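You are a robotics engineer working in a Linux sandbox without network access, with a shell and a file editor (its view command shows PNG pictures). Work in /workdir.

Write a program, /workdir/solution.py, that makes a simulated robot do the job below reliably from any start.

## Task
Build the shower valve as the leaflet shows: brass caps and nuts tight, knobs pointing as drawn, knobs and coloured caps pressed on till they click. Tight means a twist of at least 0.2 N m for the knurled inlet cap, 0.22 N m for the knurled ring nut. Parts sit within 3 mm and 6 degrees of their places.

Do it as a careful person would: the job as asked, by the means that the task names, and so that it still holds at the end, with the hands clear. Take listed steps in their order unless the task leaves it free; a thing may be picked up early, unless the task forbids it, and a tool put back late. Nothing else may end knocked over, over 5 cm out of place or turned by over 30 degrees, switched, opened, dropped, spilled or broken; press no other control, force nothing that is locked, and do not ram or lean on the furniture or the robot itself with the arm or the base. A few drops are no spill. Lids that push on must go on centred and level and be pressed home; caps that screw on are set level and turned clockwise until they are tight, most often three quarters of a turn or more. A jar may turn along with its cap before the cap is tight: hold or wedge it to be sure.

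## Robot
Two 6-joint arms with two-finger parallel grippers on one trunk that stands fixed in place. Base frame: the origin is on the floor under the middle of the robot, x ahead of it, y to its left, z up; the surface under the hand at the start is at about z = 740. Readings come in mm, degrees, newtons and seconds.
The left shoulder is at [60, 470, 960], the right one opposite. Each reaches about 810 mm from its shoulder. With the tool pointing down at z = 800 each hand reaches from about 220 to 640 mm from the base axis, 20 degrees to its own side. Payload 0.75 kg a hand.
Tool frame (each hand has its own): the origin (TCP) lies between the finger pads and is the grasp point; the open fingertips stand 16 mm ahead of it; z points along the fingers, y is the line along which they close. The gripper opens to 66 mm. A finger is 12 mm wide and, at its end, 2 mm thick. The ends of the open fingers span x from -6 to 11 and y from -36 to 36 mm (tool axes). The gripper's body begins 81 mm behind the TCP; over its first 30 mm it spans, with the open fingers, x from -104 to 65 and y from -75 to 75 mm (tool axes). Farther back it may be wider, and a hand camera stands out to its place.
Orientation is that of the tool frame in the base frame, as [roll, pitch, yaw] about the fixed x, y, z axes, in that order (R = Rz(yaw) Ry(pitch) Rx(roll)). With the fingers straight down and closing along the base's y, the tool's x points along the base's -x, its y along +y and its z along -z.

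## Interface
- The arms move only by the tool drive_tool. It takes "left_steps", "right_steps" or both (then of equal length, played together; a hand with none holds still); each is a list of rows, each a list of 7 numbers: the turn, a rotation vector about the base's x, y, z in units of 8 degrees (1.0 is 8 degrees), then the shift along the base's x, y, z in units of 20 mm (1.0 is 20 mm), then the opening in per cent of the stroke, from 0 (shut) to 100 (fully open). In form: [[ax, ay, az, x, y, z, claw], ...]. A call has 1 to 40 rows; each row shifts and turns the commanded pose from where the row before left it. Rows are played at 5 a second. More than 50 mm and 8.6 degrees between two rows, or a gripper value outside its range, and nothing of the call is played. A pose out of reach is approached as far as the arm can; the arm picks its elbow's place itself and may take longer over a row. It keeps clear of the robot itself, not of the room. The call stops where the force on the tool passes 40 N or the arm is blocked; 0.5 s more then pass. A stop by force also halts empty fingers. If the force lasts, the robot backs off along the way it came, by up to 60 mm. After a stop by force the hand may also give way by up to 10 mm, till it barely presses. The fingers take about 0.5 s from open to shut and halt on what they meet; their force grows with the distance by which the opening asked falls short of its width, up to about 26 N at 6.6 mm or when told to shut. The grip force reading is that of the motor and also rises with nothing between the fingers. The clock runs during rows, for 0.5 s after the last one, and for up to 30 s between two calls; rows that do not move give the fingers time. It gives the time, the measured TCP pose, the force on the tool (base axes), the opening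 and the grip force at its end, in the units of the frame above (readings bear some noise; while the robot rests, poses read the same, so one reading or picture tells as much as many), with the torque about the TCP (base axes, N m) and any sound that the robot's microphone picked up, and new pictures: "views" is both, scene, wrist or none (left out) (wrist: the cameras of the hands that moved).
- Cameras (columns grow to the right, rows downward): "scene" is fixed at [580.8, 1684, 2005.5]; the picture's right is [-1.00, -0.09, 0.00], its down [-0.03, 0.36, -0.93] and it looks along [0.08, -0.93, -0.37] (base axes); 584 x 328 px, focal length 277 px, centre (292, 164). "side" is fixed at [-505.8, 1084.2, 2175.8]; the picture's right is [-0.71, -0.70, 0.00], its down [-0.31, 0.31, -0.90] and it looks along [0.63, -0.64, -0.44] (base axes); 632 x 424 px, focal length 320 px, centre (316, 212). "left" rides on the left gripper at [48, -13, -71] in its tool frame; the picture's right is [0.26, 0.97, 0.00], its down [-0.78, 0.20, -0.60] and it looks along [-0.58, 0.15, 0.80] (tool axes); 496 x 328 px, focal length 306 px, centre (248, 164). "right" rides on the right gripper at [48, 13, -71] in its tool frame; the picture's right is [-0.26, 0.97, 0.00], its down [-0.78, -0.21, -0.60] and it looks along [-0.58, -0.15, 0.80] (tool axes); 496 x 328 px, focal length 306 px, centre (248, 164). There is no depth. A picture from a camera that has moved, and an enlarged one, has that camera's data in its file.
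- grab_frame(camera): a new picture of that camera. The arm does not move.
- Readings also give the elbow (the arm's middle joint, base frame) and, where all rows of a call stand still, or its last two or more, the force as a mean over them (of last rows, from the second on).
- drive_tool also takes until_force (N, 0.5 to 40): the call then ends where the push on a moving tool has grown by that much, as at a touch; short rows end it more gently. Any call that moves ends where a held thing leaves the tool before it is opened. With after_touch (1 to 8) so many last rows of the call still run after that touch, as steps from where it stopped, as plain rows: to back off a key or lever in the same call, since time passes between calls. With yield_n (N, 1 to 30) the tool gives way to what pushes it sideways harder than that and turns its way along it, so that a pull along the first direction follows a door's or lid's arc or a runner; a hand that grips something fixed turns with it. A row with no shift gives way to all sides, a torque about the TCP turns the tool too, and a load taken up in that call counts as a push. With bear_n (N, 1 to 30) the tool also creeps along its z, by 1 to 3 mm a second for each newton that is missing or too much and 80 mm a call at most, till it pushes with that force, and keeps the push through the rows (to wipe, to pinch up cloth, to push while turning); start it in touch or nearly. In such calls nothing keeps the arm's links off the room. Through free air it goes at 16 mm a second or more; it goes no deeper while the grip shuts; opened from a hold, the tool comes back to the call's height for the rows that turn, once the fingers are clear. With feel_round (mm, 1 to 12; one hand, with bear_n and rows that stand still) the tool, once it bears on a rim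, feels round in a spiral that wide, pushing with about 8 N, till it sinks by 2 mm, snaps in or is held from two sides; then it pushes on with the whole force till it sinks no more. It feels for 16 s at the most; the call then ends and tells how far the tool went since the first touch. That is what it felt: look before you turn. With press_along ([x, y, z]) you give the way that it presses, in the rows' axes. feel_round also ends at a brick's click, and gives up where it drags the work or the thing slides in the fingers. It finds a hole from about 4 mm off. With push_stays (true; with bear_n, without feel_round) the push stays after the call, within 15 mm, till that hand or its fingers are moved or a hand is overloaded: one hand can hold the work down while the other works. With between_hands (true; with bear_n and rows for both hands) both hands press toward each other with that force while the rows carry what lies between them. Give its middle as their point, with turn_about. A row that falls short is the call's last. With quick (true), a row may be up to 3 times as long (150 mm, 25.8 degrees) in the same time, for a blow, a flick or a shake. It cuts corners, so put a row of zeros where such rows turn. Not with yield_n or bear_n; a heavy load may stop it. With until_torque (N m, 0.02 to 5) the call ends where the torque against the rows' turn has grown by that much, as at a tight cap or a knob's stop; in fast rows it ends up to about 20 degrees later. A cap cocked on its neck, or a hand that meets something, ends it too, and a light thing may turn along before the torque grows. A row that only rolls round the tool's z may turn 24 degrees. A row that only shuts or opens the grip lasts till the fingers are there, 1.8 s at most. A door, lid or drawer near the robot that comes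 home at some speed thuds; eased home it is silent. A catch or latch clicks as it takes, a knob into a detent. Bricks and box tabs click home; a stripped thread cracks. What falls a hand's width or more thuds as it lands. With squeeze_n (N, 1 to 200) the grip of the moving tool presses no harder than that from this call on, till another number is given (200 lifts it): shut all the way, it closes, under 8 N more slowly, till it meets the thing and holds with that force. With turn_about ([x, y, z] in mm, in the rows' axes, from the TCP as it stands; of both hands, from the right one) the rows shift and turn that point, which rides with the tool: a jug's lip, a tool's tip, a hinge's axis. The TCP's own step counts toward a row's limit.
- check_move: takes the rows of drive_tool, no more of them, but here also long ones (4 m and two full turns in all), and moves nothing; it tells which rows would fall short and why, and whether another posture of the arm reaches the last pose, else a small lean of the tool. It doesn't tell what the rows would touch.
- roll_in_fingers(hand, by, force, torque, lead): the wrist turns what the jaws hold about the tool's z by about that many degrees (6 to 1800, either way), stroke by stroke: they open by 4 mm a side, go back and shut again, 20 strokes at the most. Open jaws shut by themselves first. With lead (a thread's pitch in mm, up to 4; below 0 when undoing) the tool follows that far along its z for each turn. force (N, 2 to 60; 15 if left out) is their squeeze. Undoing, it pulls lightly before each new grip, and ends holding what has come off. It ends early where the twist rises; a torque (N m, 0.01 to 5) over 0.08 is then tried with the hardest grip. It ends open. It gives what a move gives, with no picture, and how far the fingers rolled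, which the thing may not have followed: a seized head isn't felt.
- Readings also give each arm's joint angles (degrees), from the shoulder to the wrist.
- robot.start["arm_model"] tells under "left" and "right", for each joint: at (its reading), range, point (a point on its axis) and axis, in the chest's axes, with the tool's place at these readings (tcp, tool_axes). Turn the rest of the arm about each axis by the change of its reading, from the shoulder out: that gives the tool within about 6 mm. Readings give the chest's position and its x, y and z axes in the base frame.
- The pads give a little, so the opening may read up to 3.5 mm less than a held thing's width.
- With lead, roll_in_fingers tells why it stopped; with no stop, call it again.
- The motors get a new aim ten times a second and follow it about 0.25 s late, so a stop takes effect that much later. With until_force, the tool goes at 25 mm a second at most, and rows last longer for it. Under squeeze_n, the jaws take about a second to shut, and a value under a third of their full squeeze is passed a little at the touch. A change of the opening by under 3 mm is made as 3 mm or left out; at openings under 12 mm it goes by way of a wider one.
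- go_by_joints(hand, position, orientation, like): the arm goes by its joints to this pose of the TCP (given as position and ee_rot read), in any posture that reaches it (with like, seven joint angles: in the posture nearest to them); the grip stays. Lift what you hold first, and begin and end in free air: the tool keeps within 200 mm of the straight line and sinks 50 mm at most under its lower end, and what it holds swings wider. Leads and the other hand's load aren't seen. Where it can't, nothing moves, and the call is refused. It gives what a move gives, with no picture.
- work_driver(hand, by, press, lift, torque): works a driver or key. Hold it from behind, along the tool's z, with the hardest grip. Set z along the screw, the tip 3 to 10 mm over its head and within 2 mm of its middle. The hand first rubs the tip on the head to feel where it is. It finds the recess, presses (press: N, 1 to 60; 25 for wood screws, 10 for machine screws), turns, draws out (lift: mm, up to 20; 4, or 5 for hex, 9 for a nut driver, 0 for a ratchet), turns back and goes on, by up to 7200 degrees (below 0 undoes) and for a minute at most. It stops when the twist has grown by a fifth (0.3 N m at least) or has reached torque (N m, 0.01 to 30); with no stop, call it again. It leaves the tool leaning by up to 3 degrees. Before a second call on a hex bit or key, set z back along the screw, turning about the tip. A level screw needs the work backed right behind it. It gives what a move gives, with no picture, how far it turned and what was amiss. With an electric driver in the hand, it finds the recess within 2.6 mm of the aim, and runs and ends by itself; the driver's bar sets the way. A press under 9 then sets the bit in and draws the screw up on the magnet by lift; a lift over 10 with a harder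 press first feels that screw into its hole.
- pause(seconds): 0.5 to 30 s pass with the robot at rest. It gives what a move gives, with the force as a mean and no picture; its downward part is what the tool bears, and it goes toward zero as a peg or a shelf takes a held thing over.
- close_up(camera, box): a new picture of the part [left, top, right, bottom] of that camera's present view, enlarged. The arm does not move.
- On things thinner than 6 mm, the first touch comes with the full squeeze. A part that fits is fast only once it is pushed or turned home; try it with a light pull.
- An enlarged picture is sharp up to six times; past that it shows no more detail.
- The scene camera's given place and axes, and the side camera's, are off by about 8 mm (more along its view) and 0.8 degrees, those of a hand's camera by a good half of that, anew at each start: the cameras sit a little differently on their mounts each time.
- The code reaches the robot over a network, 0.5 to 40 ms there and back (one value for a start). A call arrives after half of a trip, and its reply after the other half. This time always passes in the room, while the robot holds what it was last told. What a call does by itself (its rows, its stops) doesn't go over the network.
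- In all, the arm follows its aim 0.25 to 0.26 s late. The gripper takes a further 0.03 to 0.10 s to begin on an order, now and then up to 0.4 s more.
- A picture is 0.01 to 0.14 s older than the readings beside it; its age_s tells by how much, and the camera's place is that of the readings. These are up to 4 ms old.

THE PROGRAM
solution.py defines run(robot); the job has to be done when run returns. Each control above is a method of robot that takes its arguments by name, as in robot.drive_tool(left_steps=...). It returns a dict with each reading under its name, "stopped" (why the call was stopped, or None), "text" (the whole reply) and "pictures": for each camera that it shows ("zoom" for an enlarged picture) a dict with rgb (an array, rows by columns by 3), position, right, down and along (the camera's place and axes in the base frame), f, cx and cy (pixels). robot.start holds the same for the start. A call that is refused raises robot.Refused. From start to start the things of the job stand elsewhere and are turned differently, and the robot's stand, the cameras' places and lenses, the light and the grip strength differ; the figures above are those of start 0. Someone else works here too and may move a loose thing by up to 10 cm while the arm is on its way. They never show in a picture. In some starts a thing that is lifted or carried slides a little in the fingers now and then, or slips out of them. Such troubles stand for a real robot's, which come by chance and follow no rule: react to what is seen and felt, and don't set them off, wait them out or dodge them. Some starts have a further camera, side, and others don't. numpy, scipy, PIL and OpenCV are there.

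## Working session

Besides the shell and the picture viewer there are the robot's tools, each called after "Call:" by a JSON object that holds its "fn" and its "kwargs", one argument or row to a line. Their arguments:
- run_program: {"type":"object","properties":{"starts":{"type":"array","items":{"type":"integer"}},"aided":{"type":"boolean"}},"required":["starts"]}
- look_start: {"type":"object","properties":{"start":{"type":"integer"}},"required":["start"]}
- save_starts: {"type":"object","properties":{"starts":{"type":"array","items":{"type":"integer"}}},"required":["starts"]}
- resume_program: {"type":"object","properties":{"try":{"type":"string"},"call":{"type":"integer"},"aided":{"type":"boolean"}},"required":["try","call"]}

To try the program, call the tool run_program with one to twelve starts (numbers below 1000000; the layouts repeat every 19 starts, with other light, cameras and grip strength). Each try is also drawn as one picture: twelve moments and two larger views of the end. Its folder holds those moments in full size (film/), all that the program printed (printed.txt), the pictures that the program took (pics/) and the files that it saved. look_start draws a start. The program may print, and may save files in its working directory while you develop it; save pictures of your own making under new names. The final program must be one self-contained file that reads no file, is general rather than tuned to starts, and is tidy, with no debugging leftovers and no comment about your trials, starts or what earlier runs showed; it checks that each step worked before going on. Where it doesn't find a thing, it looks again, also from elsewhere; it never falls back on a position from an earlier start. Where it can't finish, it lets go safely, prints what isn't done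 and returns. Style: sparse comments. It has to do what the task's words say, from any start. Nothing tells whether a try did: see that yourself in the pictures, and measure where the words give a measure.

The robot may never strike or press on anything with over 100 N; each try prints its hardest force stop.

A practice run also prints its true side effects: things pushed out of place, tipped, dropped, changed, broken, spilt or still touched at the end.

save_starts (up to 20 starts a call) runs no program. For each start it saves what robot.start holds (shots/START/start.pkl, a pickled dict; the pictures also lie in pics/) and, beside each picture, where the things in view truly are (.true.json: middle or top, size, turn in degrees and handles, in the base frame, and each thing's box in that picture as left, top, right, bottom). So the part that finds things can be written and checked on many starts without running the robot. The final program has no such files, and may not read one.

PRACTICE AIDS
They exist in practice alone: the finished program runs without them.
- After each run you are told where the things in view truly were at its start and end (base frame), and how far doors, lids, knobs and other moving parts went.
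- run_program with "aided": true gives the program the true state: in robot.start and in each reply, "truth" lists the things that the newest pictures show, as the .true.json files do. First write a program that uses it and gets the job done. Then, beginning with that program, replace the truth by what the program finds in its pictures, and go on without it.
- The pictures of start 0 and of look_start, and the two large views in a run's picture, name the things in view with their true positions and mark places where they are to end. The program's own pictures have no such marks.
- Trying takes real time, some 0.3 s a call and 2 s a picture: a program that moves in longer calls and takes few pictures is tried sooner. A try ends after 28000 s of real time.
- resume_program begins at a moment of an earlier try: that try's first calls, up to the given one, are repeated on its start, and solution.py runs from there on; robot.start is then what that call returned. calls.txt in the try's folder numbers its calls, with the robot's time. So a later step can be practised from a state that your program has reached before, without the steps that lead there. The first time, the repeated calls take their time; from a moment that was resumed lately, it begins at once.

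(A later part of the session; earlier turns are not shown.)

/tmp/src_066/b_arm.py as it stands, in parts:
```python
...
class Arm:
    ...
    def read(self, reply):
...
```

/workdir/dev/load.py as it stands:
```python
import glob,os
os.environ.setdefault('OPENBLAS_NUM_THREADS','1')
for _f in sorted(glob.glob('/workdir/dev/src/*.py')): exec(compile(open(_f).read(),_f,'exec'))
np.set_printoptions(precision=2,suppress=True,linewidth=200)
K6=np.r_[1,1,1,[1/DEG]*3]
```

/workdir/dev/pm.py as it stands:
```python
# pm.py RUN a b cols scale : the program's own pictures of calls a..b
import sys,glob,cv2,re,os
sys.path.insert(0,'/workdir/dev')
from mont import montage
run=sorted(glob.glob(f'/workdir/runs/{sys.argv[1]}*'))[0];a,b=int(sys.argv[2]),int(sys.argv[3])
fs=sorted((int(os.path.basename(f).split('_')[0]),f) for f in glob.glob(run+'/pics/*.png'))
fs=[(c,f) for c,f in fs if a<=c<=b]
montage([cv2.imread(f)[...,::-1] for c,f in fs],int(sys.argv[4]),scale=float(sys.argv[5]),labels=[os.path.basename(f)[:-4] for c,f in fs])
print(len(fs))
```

View /workdir/runs/066_start209/film.png

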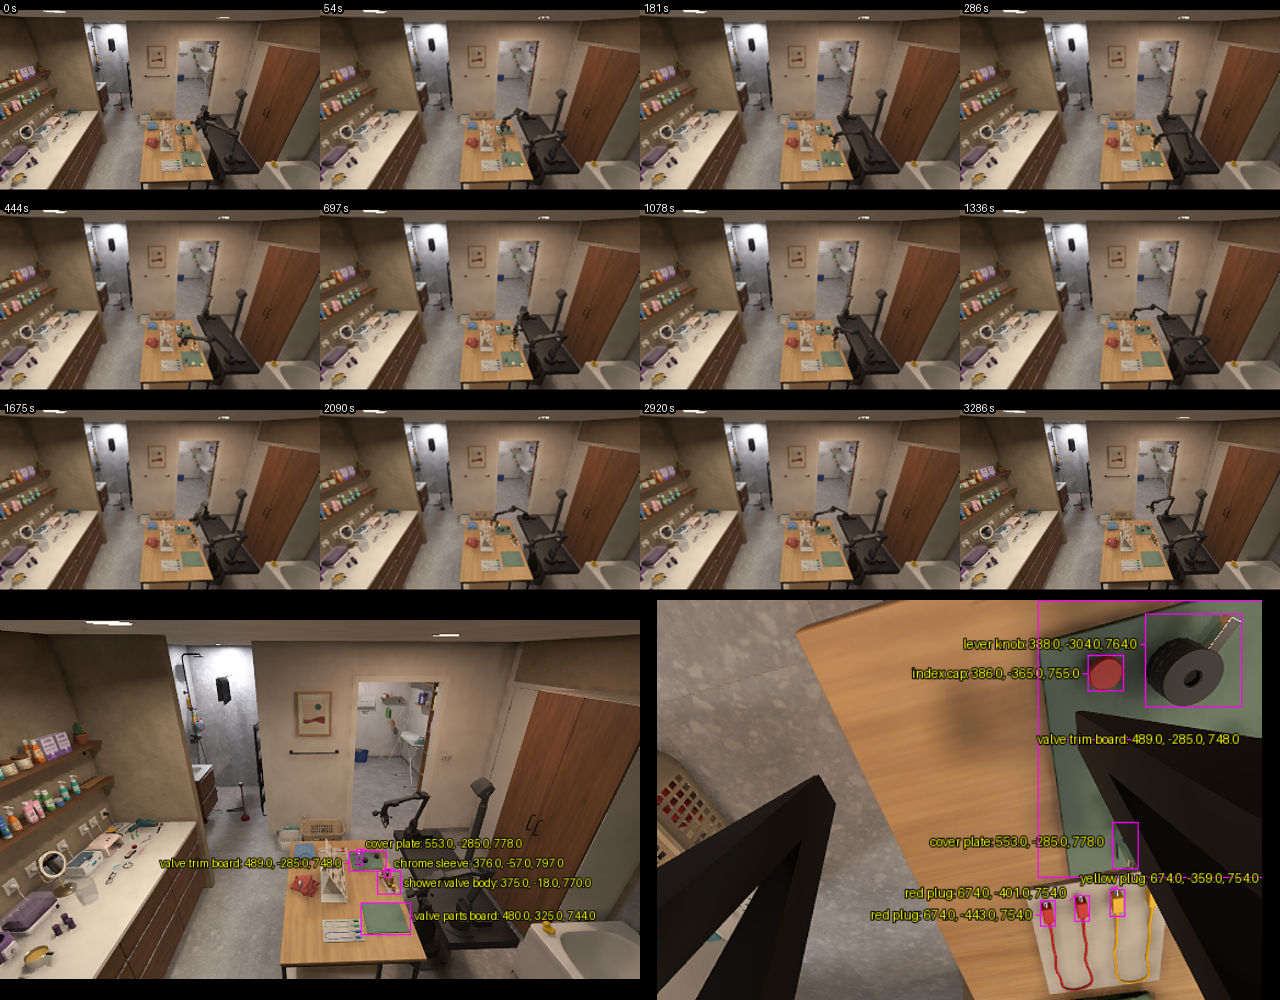

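```bash
cd /workdir/dev; head -3 ../runs/066_start209/calls.txt; awk '$0~/^(79|8|90|91)[0-9]*[ :]/' ../runs/066_start209/calls.txt | head -0; python - <<'E'
import re
L=open('/workdir/runs/066_start209/calls.txt').read().split('\n')
for l in L[800:900]:print(l[:110])
E
```

```text
1 3.6 s drive_tool
2 5.1 s drive_tool
3 5.2 s grab_frame
801 1126.0 s drive_tool
802 1126.7 s drive_tool
803 1127.5 s drive_tool
804 1128.2 s drive_tool
805 1129.3 s drive_tool
806 1130.9 s drive_tool
807 1130.9 s close_up
808 1131.0 s close_up
809 1136.1 s drive_tool
810 1136.1 s close_up
811 1139.3 s drive_tool
812 1139.3 s close_up
813 1143.9 s drive_tool
814 1143.9 s close_up
815 1145.4 s drive_tool
816 1146.8 s drive_tool
817 1147.5 s drive_tool
818 1148.4 s drive_tool
819 1150.0 s drive_tool
820 1153.6 s drive_tool
821 1153.6 s close_up
822 1155.3 s drive_tool
823 1155.3 s close_up
824 1155.4 s close_up
825 1156.7 s drive_tool
826 1157.4 s drive_tool
827 1158.8 s drive_tool
828 1160.5 s drive_tool
829 1162.0 s drive_tool
830 1162.8 s drive_tool
831 1163.7 s drive_tool
832 1165.2 s drive_tool
833 1165.3 s close_up
834 1165.3 s close_up
835 1170.5 s drive_tool
836 1173.7 s drive_tool
837 1174.4 s drive_tool
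838 1175.2 s drive_tool
839 1175.9 s drive_tool
840 1177.6 s drive_tool
841 1179.1 s drive_tool
842 1182.0 s drive_tool
843 1182.8 s drive_tool
844 1183.7 s drive_tool
845 1185.6 s drive_tool
846 1188.6 s drive_tool
847 1188.6 s grab_frame
848 1192.4 s drive_tool
849 1192.5 s close_up
850 1195.6 s drive_tool
851 1195.6 s close_up
852 1199.8 s drive_tool
853 1199.8 s close_up
854 1201.9 s drive_tool
855 1203.2 s drive_tool
856 1204.8 s drive_tool
857 1206.4 s drive_tool
858 1209.1 s drive_tool
859 1213.2 s drive_tool
860 1213.2 s close_up
861 1214.7 s drive_tool
862 1214.7 s close_up
863 1214.8 s close_up
864 1216.2 s drive_tool
865 1218.0 s drive_tool
866 1218.7 s drive_tool
867 1219.5 s drive_tool
868 1220.8 s drive_tool
869 1222.5 s drive_tool
870 1224.3 s drive_tool
871 1225.0 s drive_tool
872 1226.0 s drive_tool
873 1227.9 s drive_tool
874 1228.0 s close_up
875 1228.0 s close_up
876 1231.4 s drive_tool
877 1231.4 s close_up
878 1234.6 s drive_tool
879 1234.6 s close_up
880 1239.2 s drive_tool
881 1239.3 s close_up
882 1241.4 s drive_tool
883 1242.1 s drive_tool
884 1242.8 s drive_tool
885 1244.2 s drive_tool
886 1245.0 s drive_tool
887 1246.0 s drive_tool
888 1247.4 s drive_tool
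889 1248.9 s drive_tool
890 1252.0 s drive_tool
891 1252.0 s close_up
892 1253.7 s drive_tool
893 1253.8 s close_up
894 1253.8 s close_up
895 1255.2 s drive_tool
896 1257.0 s drive_tool
897 1257.7 s drive_tool
898 1258.5 s drive_tool
899 1259.2 s drive_tool
900 1262.3 s drive_tool
```

```bash
cd /workdir/dev; python pm.py 066_start209 905 945 4 0.62; sed -n 905,950p ../runs/066_start209/calls.txt | tr '\n' ';' | sed 's/ s / /g; s/drive_tool/d/g; s/close_up/z/g'
```

```text
10
905 1268.8 d;906 1271.0 d;907 1271.0 z;908 1271.0 z;909 1274.7 d;910 1274.7 z;911 1277.9 d;912 1277.9 z;913 1283.0 d;914 1283.0 z;915 1284.7 d;916 1285.4 d;917 1286.8 d;918 1287.5 d;919 1288.2 d;920 1289.0 d;921 1289.7 d;922 1295.2 d;923 1296.2 d;924 1297.7 d;925 1298.5 d;926 1299.2 d;927 1302.9 d;928 1305.7 d;929 1305.7 grab_frame;930 1308.9 d;931 1308.9 z;932 1312.0 d;933 1312.1 z;934 1315.2 d;935 1315.3 grab_frame;936 1317.2 d;937 1317.3 grab_frame;938 1320.2 d;939 1320.3 grab_frame;940 1323.2 d;941 1323.2 grab_frame;942 1326.4 d;943 1326.5 grab_frame;944 1336.2 d;945 1336.2 z;946 1339.4 d;947 1339.4 z;948 1342.6 d;949 1342.6 grab_frame;950 1344.5 d;
```

View /tmp/m.png

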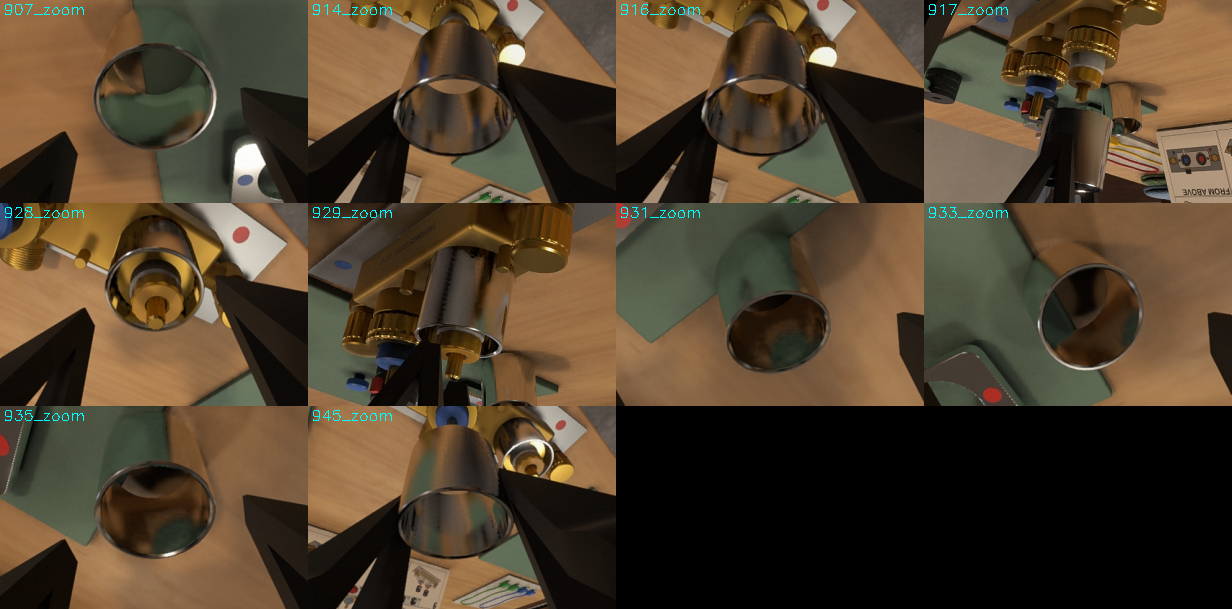

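```bash
cd /workdir/dev; python pm.py 066_start209 960 996 3 0.85
```

```text
12
```

View /tmp/m.png

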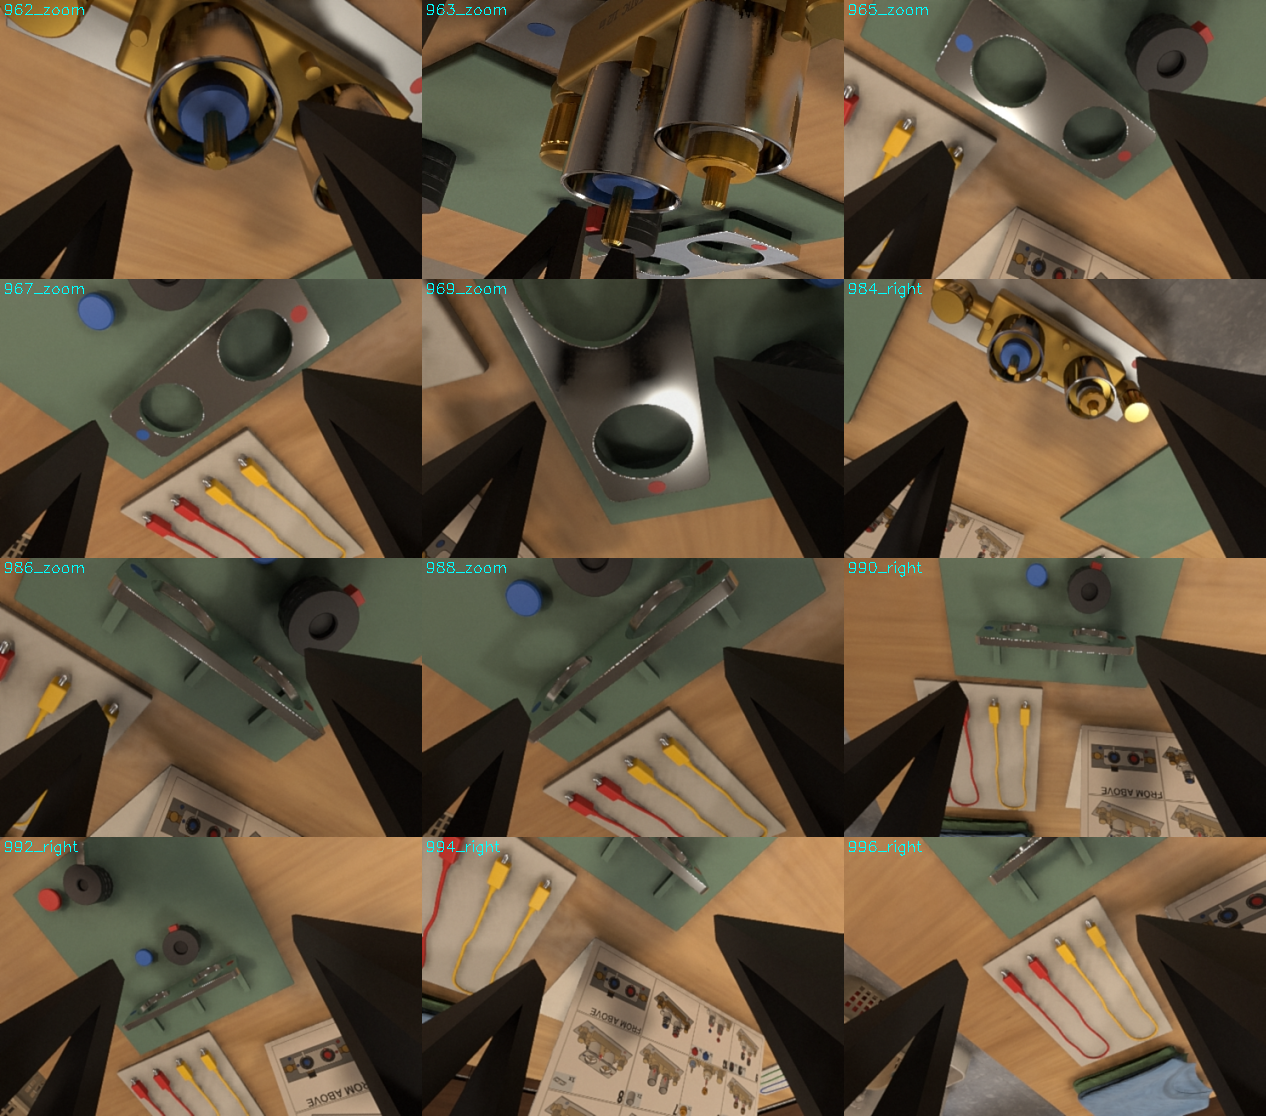

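```bash
cd /workdir/dev; cat harness.py; cat exp.py | head -70; ls ../runs | tail -50 | tr '\n' ' '; ls *.py | tr '\n' ' '; python - <<'E'
import glob,re
def calls(r):
    L=[l.split() for l in open(f'/workdir/runs/{r}/calls.txt') if l.strip()]
    return [(int(l[0]),float(l[1]),l[3]) for l in L]
for r in ['038_start193','053_start203','066_start209']:
    C=calls(r)
    # long drive calls after short ones
    for i in range(700,len(C)):
        d=C[i][1]-C[i-1][1]
        if C[i][2]=='drive_tool' and C[i-1][2]=='drive_tool' and C[i-2][2]=='drive_tool' and d>4.5 and C[i-1][1]-C[i-2][1]<1.6 and i<1010:
            print(r,C[i][0],[round(C[k][1]-C[k-1][1],1) if C[k][2]=='drive_tool' else C[k][2][0] for k in range(i-9,i+5)])
E
```

```text
exec(open('/workdir/dev/exp.py').read())
def revive(robot,number,fitted):
    """A Job for a resumed run that has no saved state."""
    global BODY_SHAPE
    now=robot.start;robot=RB[0]=Spy(robot)
    robot.start=pickle.load(open(f'/workdir/shots/{number}/start.pkl','rb'))
    job=Job(robot);b=job.bench
    for a in b.arms:a.read(now);a.lose_aim()
    BODY_SHAPE=body_shape(fitted);b.fitted=list(fitted)
    for a in b.arms[::-1]:a.park()
    b.take_stock();save_state('cal',job)
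    return robot,job
exec(open('/workdir/dev/load.py').read());exec(open('/workdir/dev/hooks.py').read())
import traceback
def play(robot,path=None,last=16):
    robot=RB[0]=Spy(robot);job=load_state(path,robot) if path else Job(robot);b=job.bench
    try:
        if not path:
            b.take_stock()
            note('parts',len(b.parts),[(p.kind.name,round(p.tilt()/DEG)) for p in b.parts if p.tilt()>10*DEG]);save_state('cal',job)
        for step in STEPS[len(b.fitted):last]:
            job.persist(9,job.build,step);note('DONE',STEPS.index(step),step[0].name);save_state(f's{STEPS.index(step)}',job)
        if last==16:job.persist(4,job.review)
        job.withdraw(False)
    except Exception as e:
        note('FAILED',traceback.format_exc()[-900:])
    finally:
        print(len(b.fitted),'steps',round(robot.t),'s');dump(robot,b)
037_start107 038_start190 038_start191 038_start192 038_start193 038_start194 038_start195 038_start196 038_start197 039_start193 040_start193 041_start193 042_start193 043_start193 044_start193 045_start193 046_start193 047_start193 048_start193 049_start193 050_start193 051_start195 052_start195 053_start198 053_start199 053_start200 053_start201 053_start202 053_start203 053_start204 053_start205 054_start205 055_start205 056_start205 057_start205 058_start193 059_start193 060_start193 062_start205 063_start205 064_start205 065_start117 066_start206 066_start207 066_start208 066_start209 066_start210 066_start211 066_start212 066_start213 build.py ed.py exp.py fit.py geo_body.py geo_body2.py geo_finger.py geo_parts.py harness.py hooks.py kin.py last.py layouts.py lib0.py load.py mont.py off.py pm.py probe_plate.py sfm0.py sfm1.py sm.py stub.py t_best.py t_bias.py t_cal.py t_col.py t_crop.py t_det.py t_dots.py t_edge.py t_hit.py t_ins.py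 t_key.py t_knob.py t_map.py t_mos.py t_moved.py t_plan.py t_reg.py t_see.py t_shallow.py t_shift.py t_tilt.py t_tilted.py t_tmp.py t_two.py 038_start193 743 [1.0, 1.5, 'c', 'c', 5.3, 3.3, 0.7, 1.8, 1.4, 5.4, 0.7, 1.0, 1.9, 5.0]
038_start193 847 [1.7, 0.8, 1.3, 0.8, 0.7, 0.8, 1.3, 1.5, 1.5, 4.8, 'c', 1.8, 'c', 'c']
038_start193 908 ['c', 4.7, 'c', 1.9, 0.7, 1.4, 0.7, 1.5, 1.6, 5.3, 'c', 1.5, 'c', 'c']
053_start203 706 [10.0, 0.8, 0.7, 3.3, 0.8, 0.7, 0.8, 0.7, 1.5, 9.1, 0.8, 1.0, 3.3, 0.8]
053_start203 713 [0.7, 1.5, 9.1, 0.8, 1.0, 3.3, 0.8, 0.7, 1.5, 7.5, 0.8, 0.9, 3.5, 0.7]
053_start203 720 [0.7, 1.5, 7.5, 0.8, 0.9, 3.5, 0.7, 0.8, 0.9, 10.4, 0.7, 0.9, 3.4, 0.7]
053_start203 866 [3.2, 'c', 4.3, 'c', 1.6, 0.8, 0.8, 1.3, 0.7, 5.6, 0.9, 1.6, 0.7, 0.9]
066_start209 729 [1.0, 1.7, 'c', 'c', 6.7, 1.8, 0.7, 0.8, 1.5, 7.5, 0.7, 0.8, 3.3, 0.8]
066_start209 736 [0.8, 1.5, 7.5, 0.7, 0.8, 3.3, 0.8, 0.8, 1.4, 7.6, 0.7, 1.1, 3.5, 0.8]
066_start209 742 [0.8, 0.8, 1.4, 7.6, 0.7, 1.1, 3.5, 0.8, 0.9, 10.8, 0.8, 0.7, 3.3, 0.7]
066_start209 748 [3.5, 0.8, 0.9, 10.8, 0.8, 0.7, 3.3, 0.7, 1.0, 7.5, 0.8, 1.2, 3.3, 0.8]
066_start209 922 [5.1, 'c', 1.7, 0.7, 1.4, 0.7, 0.7, 0.8, 0.7, 5.5, 1.0, 1.5, 0.8, 0.7]
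```

```bash
cd /workdir/dev; sed -n 807,984p ../solution.py | grep -v "^$"
```

```text
# ------------------------------------------------------------------ things
TABLE, BOARD = 740.0, 748.0
INLET, SOCKET = 102.0, 38.0
MAT_SHAPE = Shape(boxes=[((-135, -125, 0), (135, 125, 8), MAT)], lines=frame(135, 125, 7.6), spacing=6)
def body_shape(fitted=()):
    """The valve body (x from red to blue, the dots toward -y) with the steps done so far."""
    tubes, lines = [], frame(124.5, 44.6, 4.7)
    for side, bore, dot in ((-1, 14.7, RED), (1, 11.7, BLUE)):
        tubes += [(side * SOCKET, 0, 50.3, 60, bore, 17.5, BRASS), (side * SOCKET, 0, 34.2, 50.3, bore, 20.1, BRASS),
                  (side * INLET, 0, 25.8, 39.5, 7.3, 10.2, BRASS), (side * INLET, 0, 8, 25.8, 7.3, 13.5, BRASS),
                  (side * 69, 0, 34.2, 47.9, 0, 3.3, BRASS), (0, side * 20, 34.2, 47.9, 0, 3.3, BRASS),
                  (side * 90, -32, 5, 5.2, 0, 5.75, dot)]
    boxes = [((-125, -45, 0), (125, 45, 5), GREY), ((-75, -26, 5), (75, 26, 34.2), BRASS),
             ((-125, -10, 8), (125, 10, 24), BRASS), ((28, 0, 9), (48, 54, 29), BRASS)]
    for kind, at in fitted:
        shape, d = kind.shape, np.array([at, 0, kind.seat])
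        tubes += [(x + at, y, z0 + kind.seat, z1 + kind.seat, *rest) for x, y, z0, z1, *rest in shape.tubes]
        boxes += [(lo + d, hi + d, material) for lo, hi, material in shape.boxes]
        lines += [(a + d, b + d) for a, b in shape.lines]
    return Shape(tubes, boxes, lines, spacing=3)
def hand_shape(width):
    """Boxes round the fingers and the housing, in the tool frame."""
    boxes = [((-104, -75, -140), (65, 75, -81), DARK)]
    for z1, z0 in zip((17, 10, 3, -5, -15, -30, -50), (10, 3, -5, -15, -30, -50, -81)):
        t = (16 - z0) / 40
        for side in (1, -1):
            y0, y1 = sorted(side * (width / 2 + np.array([1 + 4 * t, 3 + 17.1 * t])))
            boxes.append(((-2 - 14.8 * t, y0, z0), (9 + 8.2 * t, y1, z1), DARK))
    return Shape(boxes=boxes, lines=frame(65, 75, -81), spacing=40)
def finger_points(width):
    points = []
    for z in (16, 12, 7, 1, -6, -14, -24, -36, -50, -66):
        t = (16 - z) / 40
        points += [(x, side * (width / 2 + y), z) for x in np.linspace(-1.3 - 14.8 * t, 8.3 + 8.2 * t, 3 + int(2 * t))
                   for y in (4.1 * t, 2.4 + 17.1 * t) for side in (1, -1)]
    return np.array(points)
HOUSING = np.array([(x, y, -81) for x in np.linspace(-104, 65, 9) for y in np.linspace(-75, 75, 8)]
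                   + [(x, y, -69) for x in (35, 62) for y in (-35, 0, 35)])
STAND = Shape([(60, y, 830, 1050, 0, 100, DARK) for y in (470, -470)], [((-200, -640, 600), (178, 640, 832), DARK)],
              spacing=200)
HULL = np.array([(x, side * y, z) for side in (1, -1) for x, y, z in (
    (0, 36, 6), (0, 60, -46), (0, 52, -90), (-86, 30, -108), (52, 15, -88), (0, 40, -200))])
def stand_room(poses):
    """For each tool pose, how far the hand is from the robot's own stand."""
    return STAND.distance(HULL @ poses[:, :3, :3].transpose(0, 2, 1) + poses[:, None, :3, 3]).min(1)
def clearance(points, poses, things):
    """For each pose, the least distance from points that ride with it to these things."""
    P = points @ poses[:, :3, :3].transpose(0, 2, 1) + poses[:, None, :3, 3]
    least = P[..., 2] - TABLE
    for shape, T in things:
        Q = apply(inv(T), P)
        near = ((Q > shape.low - 25) & (Q < shape.high + 25)).all(-1)
        least[near] = np.minimum(least[near], shape.distance(Q[near]))
    return least.min(1)
def lug(half, reach, root, z0, z1, material):
    """A box that stands out toward -y, and its edges."""
    lines = [((x, -reach, z), (x, -root, z)) for x in (half, -half) for z in (z0, z1)]
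    lines += [((x, -reach, z0), (x, -reach, z1)) for x in (half, -half)]
    lines += [((-half, -reach, z), (half, -reach, z)) for z in (z0, z1)]
    return dict(boxes=[((-half, -reach, z0), (half, 1 - root, z1), material)], lines=lines)
class Kind:
    """A sort of part, with z up from its foot.
    grip: the height at which the fingertips hold it, and its width there.
    way: its foot's heights over the table where it meets the body, where it is let go, and at the end.
    press: the height of the face that is pressed home, and the fingers' opening for that."""
    def __init__(self, name, rings, grip, way, press=None, torque=None, bevel=0.3, spacing=1.6, key=None):
        self.name, self.press, self.torque, self.keyed = name, press, torque, key is not None
        (self.tips, self.width), (self.entry, self.start, self.seat) = grip, way
        tubes = [row if len(row) == 7 else (0, 0, *row) for row in rings]
        self.shape, self.loose = (Shape(tubes, bevel=bevel, spacing=spacing, **(key or {})) for _ in range(2))
        self.plain = Shape(tubes, bevel=bevel, spacing=spacing)
        self.height = self.shape.high[2]
        self.material = self.plain.stands_out = self.loose.stands_out = np.bincount(self.shape.materials).argmax()
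        self.heart = self.shape.points[self.shape.materials == self.material, 2].mean() * Z
def cartridge(name, r, material):
    rings = [(0, 4.4, 0, r, material), (4.4, 6.3, 0, r + 0.1, DARK), (6.3, 14.4, 0, r, material),
             (14.4, 16.3, 0, r + 0.1, DARK), (16.3, 25.8, 0, r, material), (25.8, 28.2, 0, 17.1, material),
             (28.2, 42.7, 0, 12.5, material), (42.7, 65, 0, 3.85, BRASS)]
    return Kind(name, rings, (30.5, 25), (60, 36.5, 34.3), (42.7, 15), bevel=0.1, key=lug(3, 16.95, r, 20.5, 28.4, RED))
def knob(name, hole, key):
    rings = [(8, 32, hole, 20.7, SLATE), (8, 22, 0, hole, SLATE), (0, 8, 14.5, 20.7, SLATE)]
    return Kind(name, rings, (9, 41), (92, 82.3, 81.1), (32, 24), bevel=0.35, key=key)
def index_cap(name, r, peg, material):
    rings = [(8.2, 14, 0, r, material), (0, 8.2, 0, peg, material)]
    return Kind(name, rings, (7.5, 2 * r), (113.1, 108.5, 105.4), (14, 0), bevel=0.1, spacing=1.2)
def cover_plate():
    lines = [((-72, y, 8), (72, y, 8)) for y in (29.6, -29.6)] + [((x, -24, 8), (x, 24, 8)) for x in (77.6, -77.6)]
    for x in (SOCKET, -SOCKET):
        rim = ring(x, 0, 8, 23.7, 32)[:, :3]
        lines += list(zip(rim, np.roll(rim, 1, axis=0)))
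    boxes = [((x0, y0, 0), (x1, y1, 7.9), GREY) for x0, x1, y0, y1 in (
        (-78, -62, -24, 24), (-14, 14, -24, 24), (62, 78, -24, 24), (-78, 78, -30, -24), (-78, 78, 24, 30))]
    dots = [(-70, 0, 8, 8.2, 0, 5, RED), (70, 0, 8, 8.2, 0, 5, BLUE)]
    kind = Kind("cover plate", dots, (-5, 60), (79.5, 50, 48.1), spacing=2.5, key=dict(boxes=boxes, lines=lines))
    kind.loose.materials[kind.loose.materials == GREY] = kind.loose.stands_out = CHROME
    return kind
CHECK = Kind("check valve", [(6.1, 24, 0, 7.1, WHITE), (0, 3.9, 0, 7.1, WHITE), (3.9, 6.1, 0, 7.2, DARK),
                             (24, 24.1, 0, 4.5, GREEN)], (10, 14), (39.5, 33, 26.3), (24, 0), spacing=1)
INLET_CAP = Kind("inlet cap", [(0, 19.4, 10.7, 13.7, BRASS), (19.4, 24, 0, 13, BRASS)],
                 (7, 27), (39.5, 35, 30.3), torque=0.2, bevel=0.4)
THERMOSTAT = cartridge("thermostat cartridge", 13.9, WHITE)
FLOW = cartridge("flow cartridge", 10.9, BLUE)
CARTRIDGES = (THERMOSTAT, FLOW)
NUT = Kind("ring nut", [(0, 12.5, 17.5, 19.7, BRASS), (12.5, 16, 12.9, 19.5, BRASS)],
           (3, 40), (64.5, 56, 51.6), torque=0.22, bevel=0.05)
STOP = Kind("stop ring", [(0, 9, 4.1, 10.9, BRASS), (9, 10, 5.2, 10.8, BRASS)],
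            (2, 22), (99.5, 79, 77.8), bevel=0, spacing=1.2)
SLEEVE = Kind("sleeve", [(0, 45, 21.1, 22.7, CHROME)], (18, 45), (67.6, 37, 34.5), bevel=0.05, spacing=2.2)
PLATE = cover_plate()
TEMPERATURE = knob("temperature knob", 7.9, lug(4.4, 25.4, 20.7, 16.2, 28.4, RED))
LEVER = knob("lever knob", 5.9, lug(3.8, 41.9, 20.7, 20.3, 29.5, CHROME))
KNOBS = (TEMPERATURE, LEVER)
RED_CAP = index_cap("red cap", 12.4, 5, RED)
BLUE_CAP = index_cap("blue cap", 10.5, 3.5, BLUE)
CLICKING = (*KNOBS, RED_CAP, BLUE_CAP)
INNER_STEPS = [(CHECK, -INLET), (CHECK, INLET), (INLET_CAP, -INLET), (INLET_CAP, INLET),
               (THERMOSTAT, -SOCKET), (FLOW, SOCKET), (NUT, -SOCKET), (NUT, SOCKET), (STOP, -SOCKET)]
PLATE_STEP = (PLATE, 0.0)
TRIM_STEPS = [(SLEEVE, -SOCKET), (SLEEVE, SOCKET), PLATE_STEP, (TEMPERATURE, -SOCKET), (LEVER, SOCKET),
              (RED_CAP, -SOCKET), (BLUE_CAP, SOCKET)]
STEPS = INNER_STEPS + TRIM_STEPS
BODY_SHAPE = body_shape()
class Part:
    key_hidden = False
    def __init__(self, kind, T, astray=False):
        self.kind, self.T, self.astray = kind, T, astray
    @property
    def shape(self):
        return self.kind.shape
    def middle(self):
        return apply(self.T, self.shape.middle)
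    def tilt(self):
        return angle(self.T[:3, 2], Z)
    def awkwardness(self):
        """Parts that were lost or badly set come first, then the upright ones."""
        return self.tilt() - 4 * self.astray
```

```bash
cd /workdir/dev; cat probe_plate.py; echo ------; cat t_two.py; echo -----; cat hooks.py; cat stub.py
```

```text
def run(robot):
    s = robot.start
    print(s.get("right_position"), s.get("right_ee_rot"), s.get("right_force"), s.get("stopped"))
    robot.close_up(camera="left", box=[100, 20, 400, 220])
------
import numpy as np
SEED, N, DZ, FIRST = 9, 420, 1.5, 59.3
def run(robot):
    rng = np.random.default_rng(SEED)
    r = robot.drive_tool(right_steps=[[0, 0, 0, 0, 0, DZ / 80, 100.0]] * 4)
    home = np.array(robot.start['right_position']) + (0, 0, DZ); spin = np.zeros(3); out = []
    for i in range(N):
        goal = home + rng.uniform(-1, 1, 3) * (2, 1.5, 0)
        to = rng.uniform(-0.5, 0.5, 3) * (1, 1, 2)
        for k in range(25):
            d = 0.35 * (goal - r['right_position'])
            r = robot.drive_tool(right_steps=[[*map(float, (to - spin) / 8), *map(float, d / 20), 100.0]])
            spin = to
            if 765.5 < r['right_position'][2] < 774:
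                break
        a = robot.drive_tool(right_steps=[[0, 0, 0, 0, 0, 0, FIRST / 0.66]], squeeze_n=200)
        if a['stopped'] or a.get('heard') or not 59 < a['right_gripper_width'] < 60.6:
            print(i, 'first', a['stopped'], a.get('heard'), a['right_gripper_width'], a['right_force'])
        r = robot.drive_tool(right_steps=[[0, 0, 0, 0, 0, 0, 0.0]], squeeze_n=200)
        out.append([*r['right_position'], r['right_force'][2], r['right_gripper_width'], a['right_gripper_width'], a['right_finger_force']])
        if r['stopped'] or r['right_gripper_width'] < 55:
            print(i, r['stopped'], r.get('heard'), out[-2:], r['right_ee_rot'])
            break
        r = robot.drive_tool(right_steps=[[0, 0, 0, 0, 0, 0, 100.0]])
    print(len(out), np.round(np.percentile(out, (0, 5, 50, 95, 100), axis=0), 1).tolist(), r['right_ee_rot'])
    print('shift', np.round(np.percentile(np.abs(np.diff(np.array(out)[:, 0])), (25, 50, 75)), 1))
-----
# dev-only logging
import pickle,time
KEYS=('stopped','text','t','truth','pictures');MOVES=[];D=[];TR={};TAG=['']
class Spy:
    def __init__(s,robot):
        s._r=robot;s.start=robot.start;s.Refused=robot.Refused;s.calls=0;s.t=0;s.note(robot.start)
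    def note(s,r):
        s.t=r.get('t',s.t)
        for t in r.get('truth') or []:TR[(t['name'],tuple(t['centre']))]=t
    def __getattr__(s,n):
        f=getattr(s._r,n)
        def g(**k):
            r=f(**k);s.calls+=1;s.note(r);s.last=r
            for key in r:
                if key=='heard':note('HEARD',r[key])
            if r.get('stopped'):note('STOP',n,r['stopped'][:110])
            if n not in('grab_frame','close_up'):MOVES.append((s.calls,{a:b for a,b in r.items() if a.startswith(('left_','right_')) and 'elbow' not in a and a.split('_')[0]+'_steps' in k}))
            return r
        return g
_pic=Arm.picture
def _picture(self,point=None,span=None):
    q=self.q;v=_pic(self,point,span);dq=norm(gap(self.tool(),self.tool(q))[:3]);v.index=len(D)
    D.append(dict(h=self.hand,q=v.q,w=v.width,pic=dict(rgb=cv2.imencode('.png',v.rgb)[1],f=v.f,cx=v.centre[0],cy=v.centre[1]),tag=TAG[0],T=v.pose(),t=self.robot.t));return v
Arm.picture=_picture
def dump(robot,bench,**k):
    c=bench.calibration
    pickle.dump(dict(start=robot.start,D=D,moves=MOVES,truth=list(TR.values()),cal=(c.x*c.doubt)[:42],body=bench.body and bench.body.T,boards=[b.T for b in bench.boards],**k),open('log.pkl','wb'))
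LOG=open('log.txt','w');RB=[None];NS=[0]
def note(*a):
    print(f'[{RB[0].calls} t{RB[0].t:.0f}]' if RB[0] else '',*[round(x,2) if isinstance(x,float) else x for x in a],file=LOG,flush=True)
def show(v,items,more=[]):
    img=v.rgb.copy()
    for k,(shape,T) in enumerate(items):
        E=Sight(shape,v,T,1,[o for j,o in enumerate(items) if j!=k]+more).all_edges
        for p in v.project(apply(T,E[:,:3]))-.5:
            if abs(p).max()<3000:cv2.circle(img,tuple(int(x) for x in np.round(p*8)),6,((0,255,255),(255,0,255))[k%2],-1,cv2.LINE_AA,3)
    cv2.imwrite(f'show_{v.index:03d}.jpg',img[...,::-1]);note('show',v.index)
import types
def save_state(name,job):
    rb=job.bench.robot
    class P(pickle.Pickler):
        def persistent_id(s,o):
            if o is rb:return 'robot'
            if isinstance(o,(Kind,Shape)):
                for n,g in globals().items():
                    if g is o:return n
                    if isinstance(g,Kind) and g.shape is o:return n+'.shape'
            if isinstance(o,type) and o.__name__ in globals() and globals()[o.__name__] is o:return o.__name__
    P(open(f'state_{name}.pkl','wb')).dump((job,rb.start,rb.calls,TR));note('STATE',name,'call',rb.calls)
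def load_state(path,rb):
    class U(pickle.Unpickler):
        def persistent_load(s,n):return rb if n=='robot' else eval(n)
    job,start,calls,tr=U(open(path,'rb')).load();TR.update(tr)
    for a in job.bench.arms:a.read(rb.start);a.__dict__.setdefault('load',np.zeros(6))
    rb.start=start;rb.calls=calls
    return job
KINDS=dict(check=CHECK,inlet=INLET_CAP,thermostat=THERMOSTAT,flow=FLOW,nut=NUT,stop=STOP,sleeve=SLEEVE,plate=PLATE,temperature=TEMPERATURE,lever=LEVER)
def kind_of(t):
    if 'size' not in t:return None
    if 'index' in t['name']:return RED_CAP if t['size'][0]>23 else BLUE_CAP
    return next((K for k,K in KINDS.items() if k in t['name']),None)
def brief(r,*names):
    return [(t['name'],t['centre'],t.get('yaw'),t.get('tilt'),t.get('foot_top_z')) for t in r.get('truth') or [] if any(n in t['name'] for n in names)]
def truth_near(kind,U):
    return [(*map(int,t['centre']),t['yaw'],t['tilt'],t['foot_top_z'][0]) for t in RB[0].last.get('truth') or [] if kind_of(t) is kind and norm(np.subtract(t['centre'],U[:3,3])[:2])<25]
exec(open('/workdir/dev/exp.py').read())
def run(robot):
    play(robot)
```

```bash
cd /workdir/dev; sed -n '/^# -* planning/,/^# -* the job/p' ../solution.py | grep -v "^$"
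```

```text
# ---------------------------------------------------------------- planning
PAD = 3.0
PLUMB_REACH, LEAN_REACH = 572, 640
SPINS = np.arange(0, 360, 15) * DEG
FOOTPRINT = np.vstack([stroke(a, b, 12)[:, :3] for a, b in frame(125, 45, 4)] + [(28, 54, 12), (48, 54, 12)])
def endwise(G):
    """Whether a hold closes along the part's axis."""
    return abs(G[2, 1]) > 0.7
def thickness(kind, G):
    return kind.height if endwise(G) else kind.width
def opening(kind, G=np.eye(4), room=14):
    return min(thickness(kind, G) + room, STROKE)
def holds(kind, leans):
    """Tool poses in a part's frame that lean by these degrees, and what speaks against each."""
    found = []
    for lean in leans:
        R = rot(lean * DEG * Y) @ DOWN
        if lean == 0:
            found.append((pose((kind.tips + TIP) * Z - R @ (0 if kind.torque else PAD, 0, 0), R), 0))
            continue
        for depth, cost in ((6, 0), (3.5, 0.7), (2, 2)):
            grip = min(kind.tips + (6 if abs(lean) > 30 else depth), kind.height - 3)
            if kind in CARTRIDGES:
                grip = kind.tips + depth * max(-R[2, 2], 0) + 7.5 * abs(R[0, 2])
            found.append((pose(grip * Z - R @ (PAD, 0, TIP - depth), R), cost))
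            if kind in CARTRIDGES and abs(lean) >= 70:
                found.append((pose(11 * Z - R @ (PAD, 0, TIP - depth), R), cost + 1))
    if kind is PLATE:
        found += [(raised(G, up), cost + up - 3) for G, cost in found for up in (7, 9)]
    return found
def end_holds(kind):
    """Tool poses that take a lying part by its two ends."""
    turns = [np.transpose([side * Y, side * Z, X]) for side in (1, -1)]
    return [(pose(kind.shape.middle - R @ (PAD, 0, TIP - depth), R), cost)
            for R in turns for depth, cost in ((kind.width / 2 - 4, 0), (kind.width / 2 - 7, 1))]
def strain(distances, most=PLUMB_REACH):
    """What speaks against working this far from the shoulder."""
    return (np.maximum(distances - 470, 0) / 55) ** 2 + np.maximum(distances - most, 0)
class Planner:
    """Chooses grasps and places on a bench."""
    def __init__(self, bench):
        self.bench, self.failed = bench, []
    def costs(self, arm, poses, width, things, rise=30):
        """What speaks against each tool pose; infinite where it is out of reach or touches."""
        poses = np.array(poses)
        slant = np.arccos(np.clip(-poses[:, 2, 2], -1, 1))
        behind = poses[:, 0, 3] - 150 * poses[:, 0, 2] > self.bench.front() + 330
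        room = np.minimum(stand_room(poses), stand_room(poses @ pose(-25 * Z)))
        costs = np.where((slant < 58 * DEG) & ~behind & (room > 14), (slant / (30 * DEG)) ** 2, np.inf)
        costs += np.maximum(28 - room, 0) / 4
        for T in self.failed:
            off = (poses - T)[:, :3]
            costs += 6 * ((norm(off[..., 3], axis=1) < 20) & (norm(off[..., :3], axis=(1, 2)) < 0.6))
        for points, least, ample in ((HOUSING, 3, 12), (finger_points(width), 0.8, 5)):
            i = np.flatnonzero(costs < np.inf)
            room = clearance(points, poses[i], things)
            costs[i] += np.where(room < least, np.inf, 2 * (np.maximum(ample - room, 0) / (ample - least)) ** 2)
        for i in np.flatnonzero(costs < np.inf):
            T = poses[i]
            margin = min(arm.margin(U) for U in (T, raised(T, rise), T @ pose(-25 * Z))) / DEG
            q = arm.joints(T)
            costs[i] += np.inf if margin < 2.5 else max(0, 12 - margin) ** 2 / 40 + 0.2 * (q[3] ** 2 + q[5] ** 2)
        return costs
    def picks(self, arm, part, choice):
        """The possible grasps of a part among some holds, best first: cost, hold and spin about the part's axis."""
        kind = part.kind
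        spins = (0, np.pi) if kind is PLATE else SPINS
        if part.tilt() > 10 * DEG and kind is not PLATE:
            spins = spins + heading(part.T[2, :3])
        options = [(G, cost, a) for G, cost in choice for a in spins]
        local = np.array([spun(a) @ G for G, _, a in options])
        costs = self.costs(arm, part.T @ local, opening(kind, local[0]), self.bench.things(part))
        costs += [cost for _, cost, _ in options]
        for room in (14, 5 if kind in CARTRIDGES else 3):
            i = np.flatnonzero(costs < np.inf)
            fingers = finger_points(opening(kind, local[0], room))
            apart = clearance(fingers, raised(local[i], 2 * TABLE), [(kind.shape, pose(2 * TABLE * Z))])
            costs[i[apart < 0.7]] = np.inf
        if kind in KNOBS:
            costs += [3 * np.cos(a) ** 2 if abs(np.cos(a)) < 0.8 else np.inf for _, _, a in options]
        return sorted(((cost, G, a) for cost, (G, _, a) in zip(costs, options) if cost < np.inf), key=lambda p: p[0])
    def direct(self, arm, part, home):
        """The best grasp that takes a part straight to its place: cost, grasp and the part's goal."""
        kind, best, things = part.kind, (np.inf, None, None), self.bench.things(part)
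        known = {}
        for cost, G, a in self.picks(arm, part, holds(kind, range(-25, 26, 5))):
            if cost > best[0]:
                break
            spins = [a] if kind.keyed else SPINS
            key = id(G), spins[0]
            if key not in known:
                poses = [raised(home, kind.start - kind.seat) @ spun(b) @ G for b in spins]
                known[key] = self.costs(arm, poses, opening(kind, G, 8), things, 70)
            k = known[key].argmin()
            cost += known[key][k] + (angle(G[:3, 2], -Z) / (15 * DEG)) ** 2
            best = min(best, (cost, spun(a) @ G, home @ spun(spins[k] - a)), key=lambda b: b[0])
        return best
    def spots(self, arm, part, user):
        """A few free places, with what speaks against each: on the arm's board, or between the boards for the other."""
        bench = self.bench
        if user is arm:
            places = grid((-108, 108, -98, 98), 14)
            places = apply(bench.boards[bench.arms.index(arm)].T, np.c_[places, np.full(len(places), 8)])
        else:
            places = grid((bench.front(), bench.front() + 280, -210, 210), 14)
            places = np.c_[places, [bench.floor(place) for place in places]]
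        others = np.vstack([apply(T, shape.points[::9]) for shape, T in bench.things(part, False)]
                           + [apply(board.T, board.shape.edges[:, :3]) for board in bench.boards if user is not arm])
        room = norm(places[:, None, :2] - others[:, :2], axis=2).min(1) - part.shape.radius
        costs = np.where(room > 10, 60 / (np.maximum(room, 0) + 5), np.inf)
        costs += strain(np.maximum(arm.distance(places), user.distance(places))) + strain(800 - arm.distance(places))
        costs += norm(places - part.middle(), axis=1) / 250
        chosen = []
        for i in np.argsort(costs):
            if costs[i] < np.inf and len(chosen) < 7 and all(norm(places[i] - p) > 45 for p, _ in chosen):
                chosen.append((places[i], min(costs[i], 10 + costs[i] / 10)))
        return chosen
    def set_down(self, arm, part, G, lying, spots):
        """The best way to put a part down from a hold: cost and the tool's pose."""
        kind, things = part.kind, self.bench.things(part)
        spin = spun(heading(G[:, 2]) if endwise(G) else heading(G[:, 1]) - np.pi / 2)
        lean = np.arctan2(-(inv(spin) @ G)[0, 2], -G[2, 2])
        stable = min(15 * DEG, 0.45 * np.arctan2(kind.plain.points[kind.plain.points[:, 2] < 1, 0].max(initial=9),
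                                                 kind.height / 2))
        tilts = [-np.copysign(np.pi / 2, lean)] if lying else {-np.clip(lean, -t, t) for t in (0, stable / 2, stable)}
        options = []
        for tilt in tilts:
            for place, cost in spots:
                for yaw in SPINS[::2] + arm.outward(place):
                    R = rot(yaw * Z) @ rot(tilt * Y)
                    T = pose(place - R @ kind.shape.middle, R)
                    T = raised(T, place[2] - lowest(kind.plain if kind is not PLATE else kind.shape, T))
                    options.append((cost + (0 if lying else 2 * (tilt / stable) ** 2), T))
        if not options:
            return np.inf, None
        placed = np.array([T for _, T in options])
        G = inv(spin) @ G
        costs = self.costs(arm, placed @ G, opening(kind, G), things) + [cost for cost, _ in options]
        if lying:
            up = -np.sign(tilts[0])
            nexts = [holds(kind, [up * 50])[1][0], holds(kind, [up * 40])[1][0] @ pose((2 * PAD, 0, 0)) @ spun(np.pi)]
            nexts += [holds(kind, [up * 40])[1][0], holds(kind, [up * 50])[1][0] @ pose((2 * PAD, 0, 0)) @ spun(np.pi)]
            costs += np.minimum(np.min([self.costs(arm, placed @ N, opening(kind), things) for N in nexts], axis=0), 30)
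        return costs.min(), placed[costs.argmin()] @ G
    def restand(self, arm, part, user):
        """A grasp and a place to set the part down: upright if that can be done, else lying."""
        kind, spots = part.kind, self.spots(arm, part, user)
        sides = self.picks(arm, part, holds(kind, range(-140, 141, 5) if part.tilt() > 10 * DEG else range(-45, 46, 5)))
        ends = self.picks(arm, part, end_holds(kind)) if part.tilt() > 45 * DEG and kind.height < 50 else []
        best = (np.inf, None, None)
        for detour, picks in ((0, sides), (20, sides), (24, ends)):
            known = {}
            for cost, G, a in picks:
                lean = angle(G[:3, 2], -Z) / DEG
                if cost + detour + 2 < best[0] and len(known) < 14 and (40 < lean < 140 if detour else lean < 70):
                    if id(G) not in known:
                        known[id(G)] = self.set_down(arm, part, G, detour > 0, spots)
                    more, T = known[id(G)]
                    best = min(best, (cost + detour + more, spun(a) @ G, T), key=lambda b: b[0])
        if best[0] == np.inf:
            raise Trouble(f"no way was found to grasp the {kind.name}")
        return best[1:]
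    def put_back(self, arm, part, G):
        """Where to set down a part that is held already."""
        spots = self.spots(arm, part, arm)
        for lying in (False, True):
            cost, T = self.set_down(arm, part, G, lying, spots)
            if cost < np.inf:
                return T @ inv(G)
        place = spots[0][0] if spots else part.middle()
        return pose(place, rot(arm.outward(place) * Z) @ DOWN) @ inv(G)
    def effort(self, poses, step, turning):
        """For body poses, what speaks against putting a step's part on, or against turning it."""
        arms, P = self.bench.arms, poses[:, :3, 3] + step[1] * poses[:, :3, 0]
        if turning:
            return strain(np.min([arm.distance(P) for arm in arms], axis=0))
        return strain(arms[step in TRIM_STEPS].distance(P), LEAN_REACH)
    def outlook(self, poses, step, turning):
        """The effort of the work at hand, and with less weight that of the work to come."""
        costs = self.effort(poses, step, turning)
        for later in STEPS[STEPS.index(step):]:
            weight = 0.3 if (later in TRIM_STEPS) == (step in TRIM_STEPS) else 0.05
            for turning in (False, True)[:2 if later[0].torque else 1]:
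                costs += weight * np.minimum(self.effort(poses, later, turning), 16)
        return costs
    def shift(self, step, turning):
        """The best way to slide the body into reach: arm, grasp and the body's new pose; or None."""
        bench, here = self.bench, self.bench.body.T
        d = np.array([(x, y, 0, 0, 0, a * DEG) for x, y in grid((-240, 72, -240, 240), 12) for a in range(-96, 97, 6)])
        poses = nudged(here, d, here[:3, 3])
        costs = self.outlook(poses, step, turning) + norm(d[:, :2], axis=1) / 100 + (d[:, 5] / (45 * DEG)) ** 2
        ahead = poses[:, 0, 3] - bench.front()
        ends, sides = np.abs(poses[:, 0, 0]), np.abs(poses[:, 0, 1])
        fine = (ahead > 125 * ends + 45 * sides - 55) & (ahead > INLET * ends - 15) & (ahead > 25)
        order = np.argsort(costs)
        order = order[(fine & (costs < self.outlook(here[None], step, turning) - 2))[order]]
        things = bench.things(bench.body)
        lifted = [(shape, raised(T, 30)) for shape, T in things]
        start = clearance(FOOTPRINT + 30 * Z, here[None], lifted)[0]
        for t in (1, 0.5, 0.83, 0.67, 0.33, 0.17):
            if len(order):
                room = clearance(FOOTPRINT + 30 * Z, nudged(here, t * d[order], here[:3, 3]), lifted)
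                order = order[room > min(start - 2 + 20 * t, 12)]
        grips = []
        for arm in bench.arms:
            options = [(pose((x, 0, 21) - R @ (PAD, 0, TIP - 5), R), (x / 20) ** 2)
                       for x in (0, -12, 12, -25, -40, 60, -60) for a in (0, np.pi) for lean in range(-40, 41, 5)
                       for R in [rot(a * Z) @ rot(lean * DEG * Y) @ DOWN]]
            found = self.costs(arm, [here @ G for G, _ in options], STROKE, bench.things()) + [c for _, c in options]
            grips += [(cost, arm, G) for cost, (G, _) in zip(found, options) if cost < np.inf]
        best = (np.inf, None)
        for cost, arm, G in sorted(grips, key=lambda g: g[0])[:24]:
            wrists = poses[order] @ G @ (0, 0, -HAND, 1)
            for i in order[arm.distance(wrists) < PLUMB_REACH + 10][:200]:
                if cost + costs[i] >= best[0]:
                    break
                way = nudged(here, np.outer((1, 0.67, 0.33, 0), d[i]), here[:3, 3]) @ G
                rolls = np.array([arm.joints(T)[5] for T in way])
                if np.ptp(rolls) < 2.5 and abs(rolls[0]) < 155 * DEG and min(map(arm.margin, way)) > 3 * DEG:
                    if self.costs(arm, way, STROKE, things).max() < np.inf:
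                        best = (cost + costs[i], (arm, G, poses[i]))
        return best[1]
# ----------------------------------------------------------------- the job
```

```bash
cd /workdir/dev; cat > t_209.py <<'E'
def brief(r):
    print('   ', r.get('t'), r.get('right_position'), r.get('right_ee_rot'), r.get('right_force'), r.get('right_torque'), r.get('right_gripper_width'), r.get('right_finger_force'), r.get('stopped'), r.get('heard'))
    for t in r.get('truth') or []:
        if 'plate' in t['name'] or 'trim' in t['name']:
            print('      ', {k: v for k, v in t.items() if k in ('name', 'centre', 'yaw', 'tilt', 'foot_top_z', 'size')})
def run(robot):
    s = robot.start
    print(s['text'][:700])
    brief(s)
    brief(robot.grab_frame(camera='right'))
    r = robot.drive_tool(right_steps=[[0, 0, 0, 0, 0, 0, 0.0]], squeeze_n=200, views='wrist')
    brief(r)
    print(r['text'][:300])
E
cp t_209.py ../solution.py
```

```text
(no output)
```

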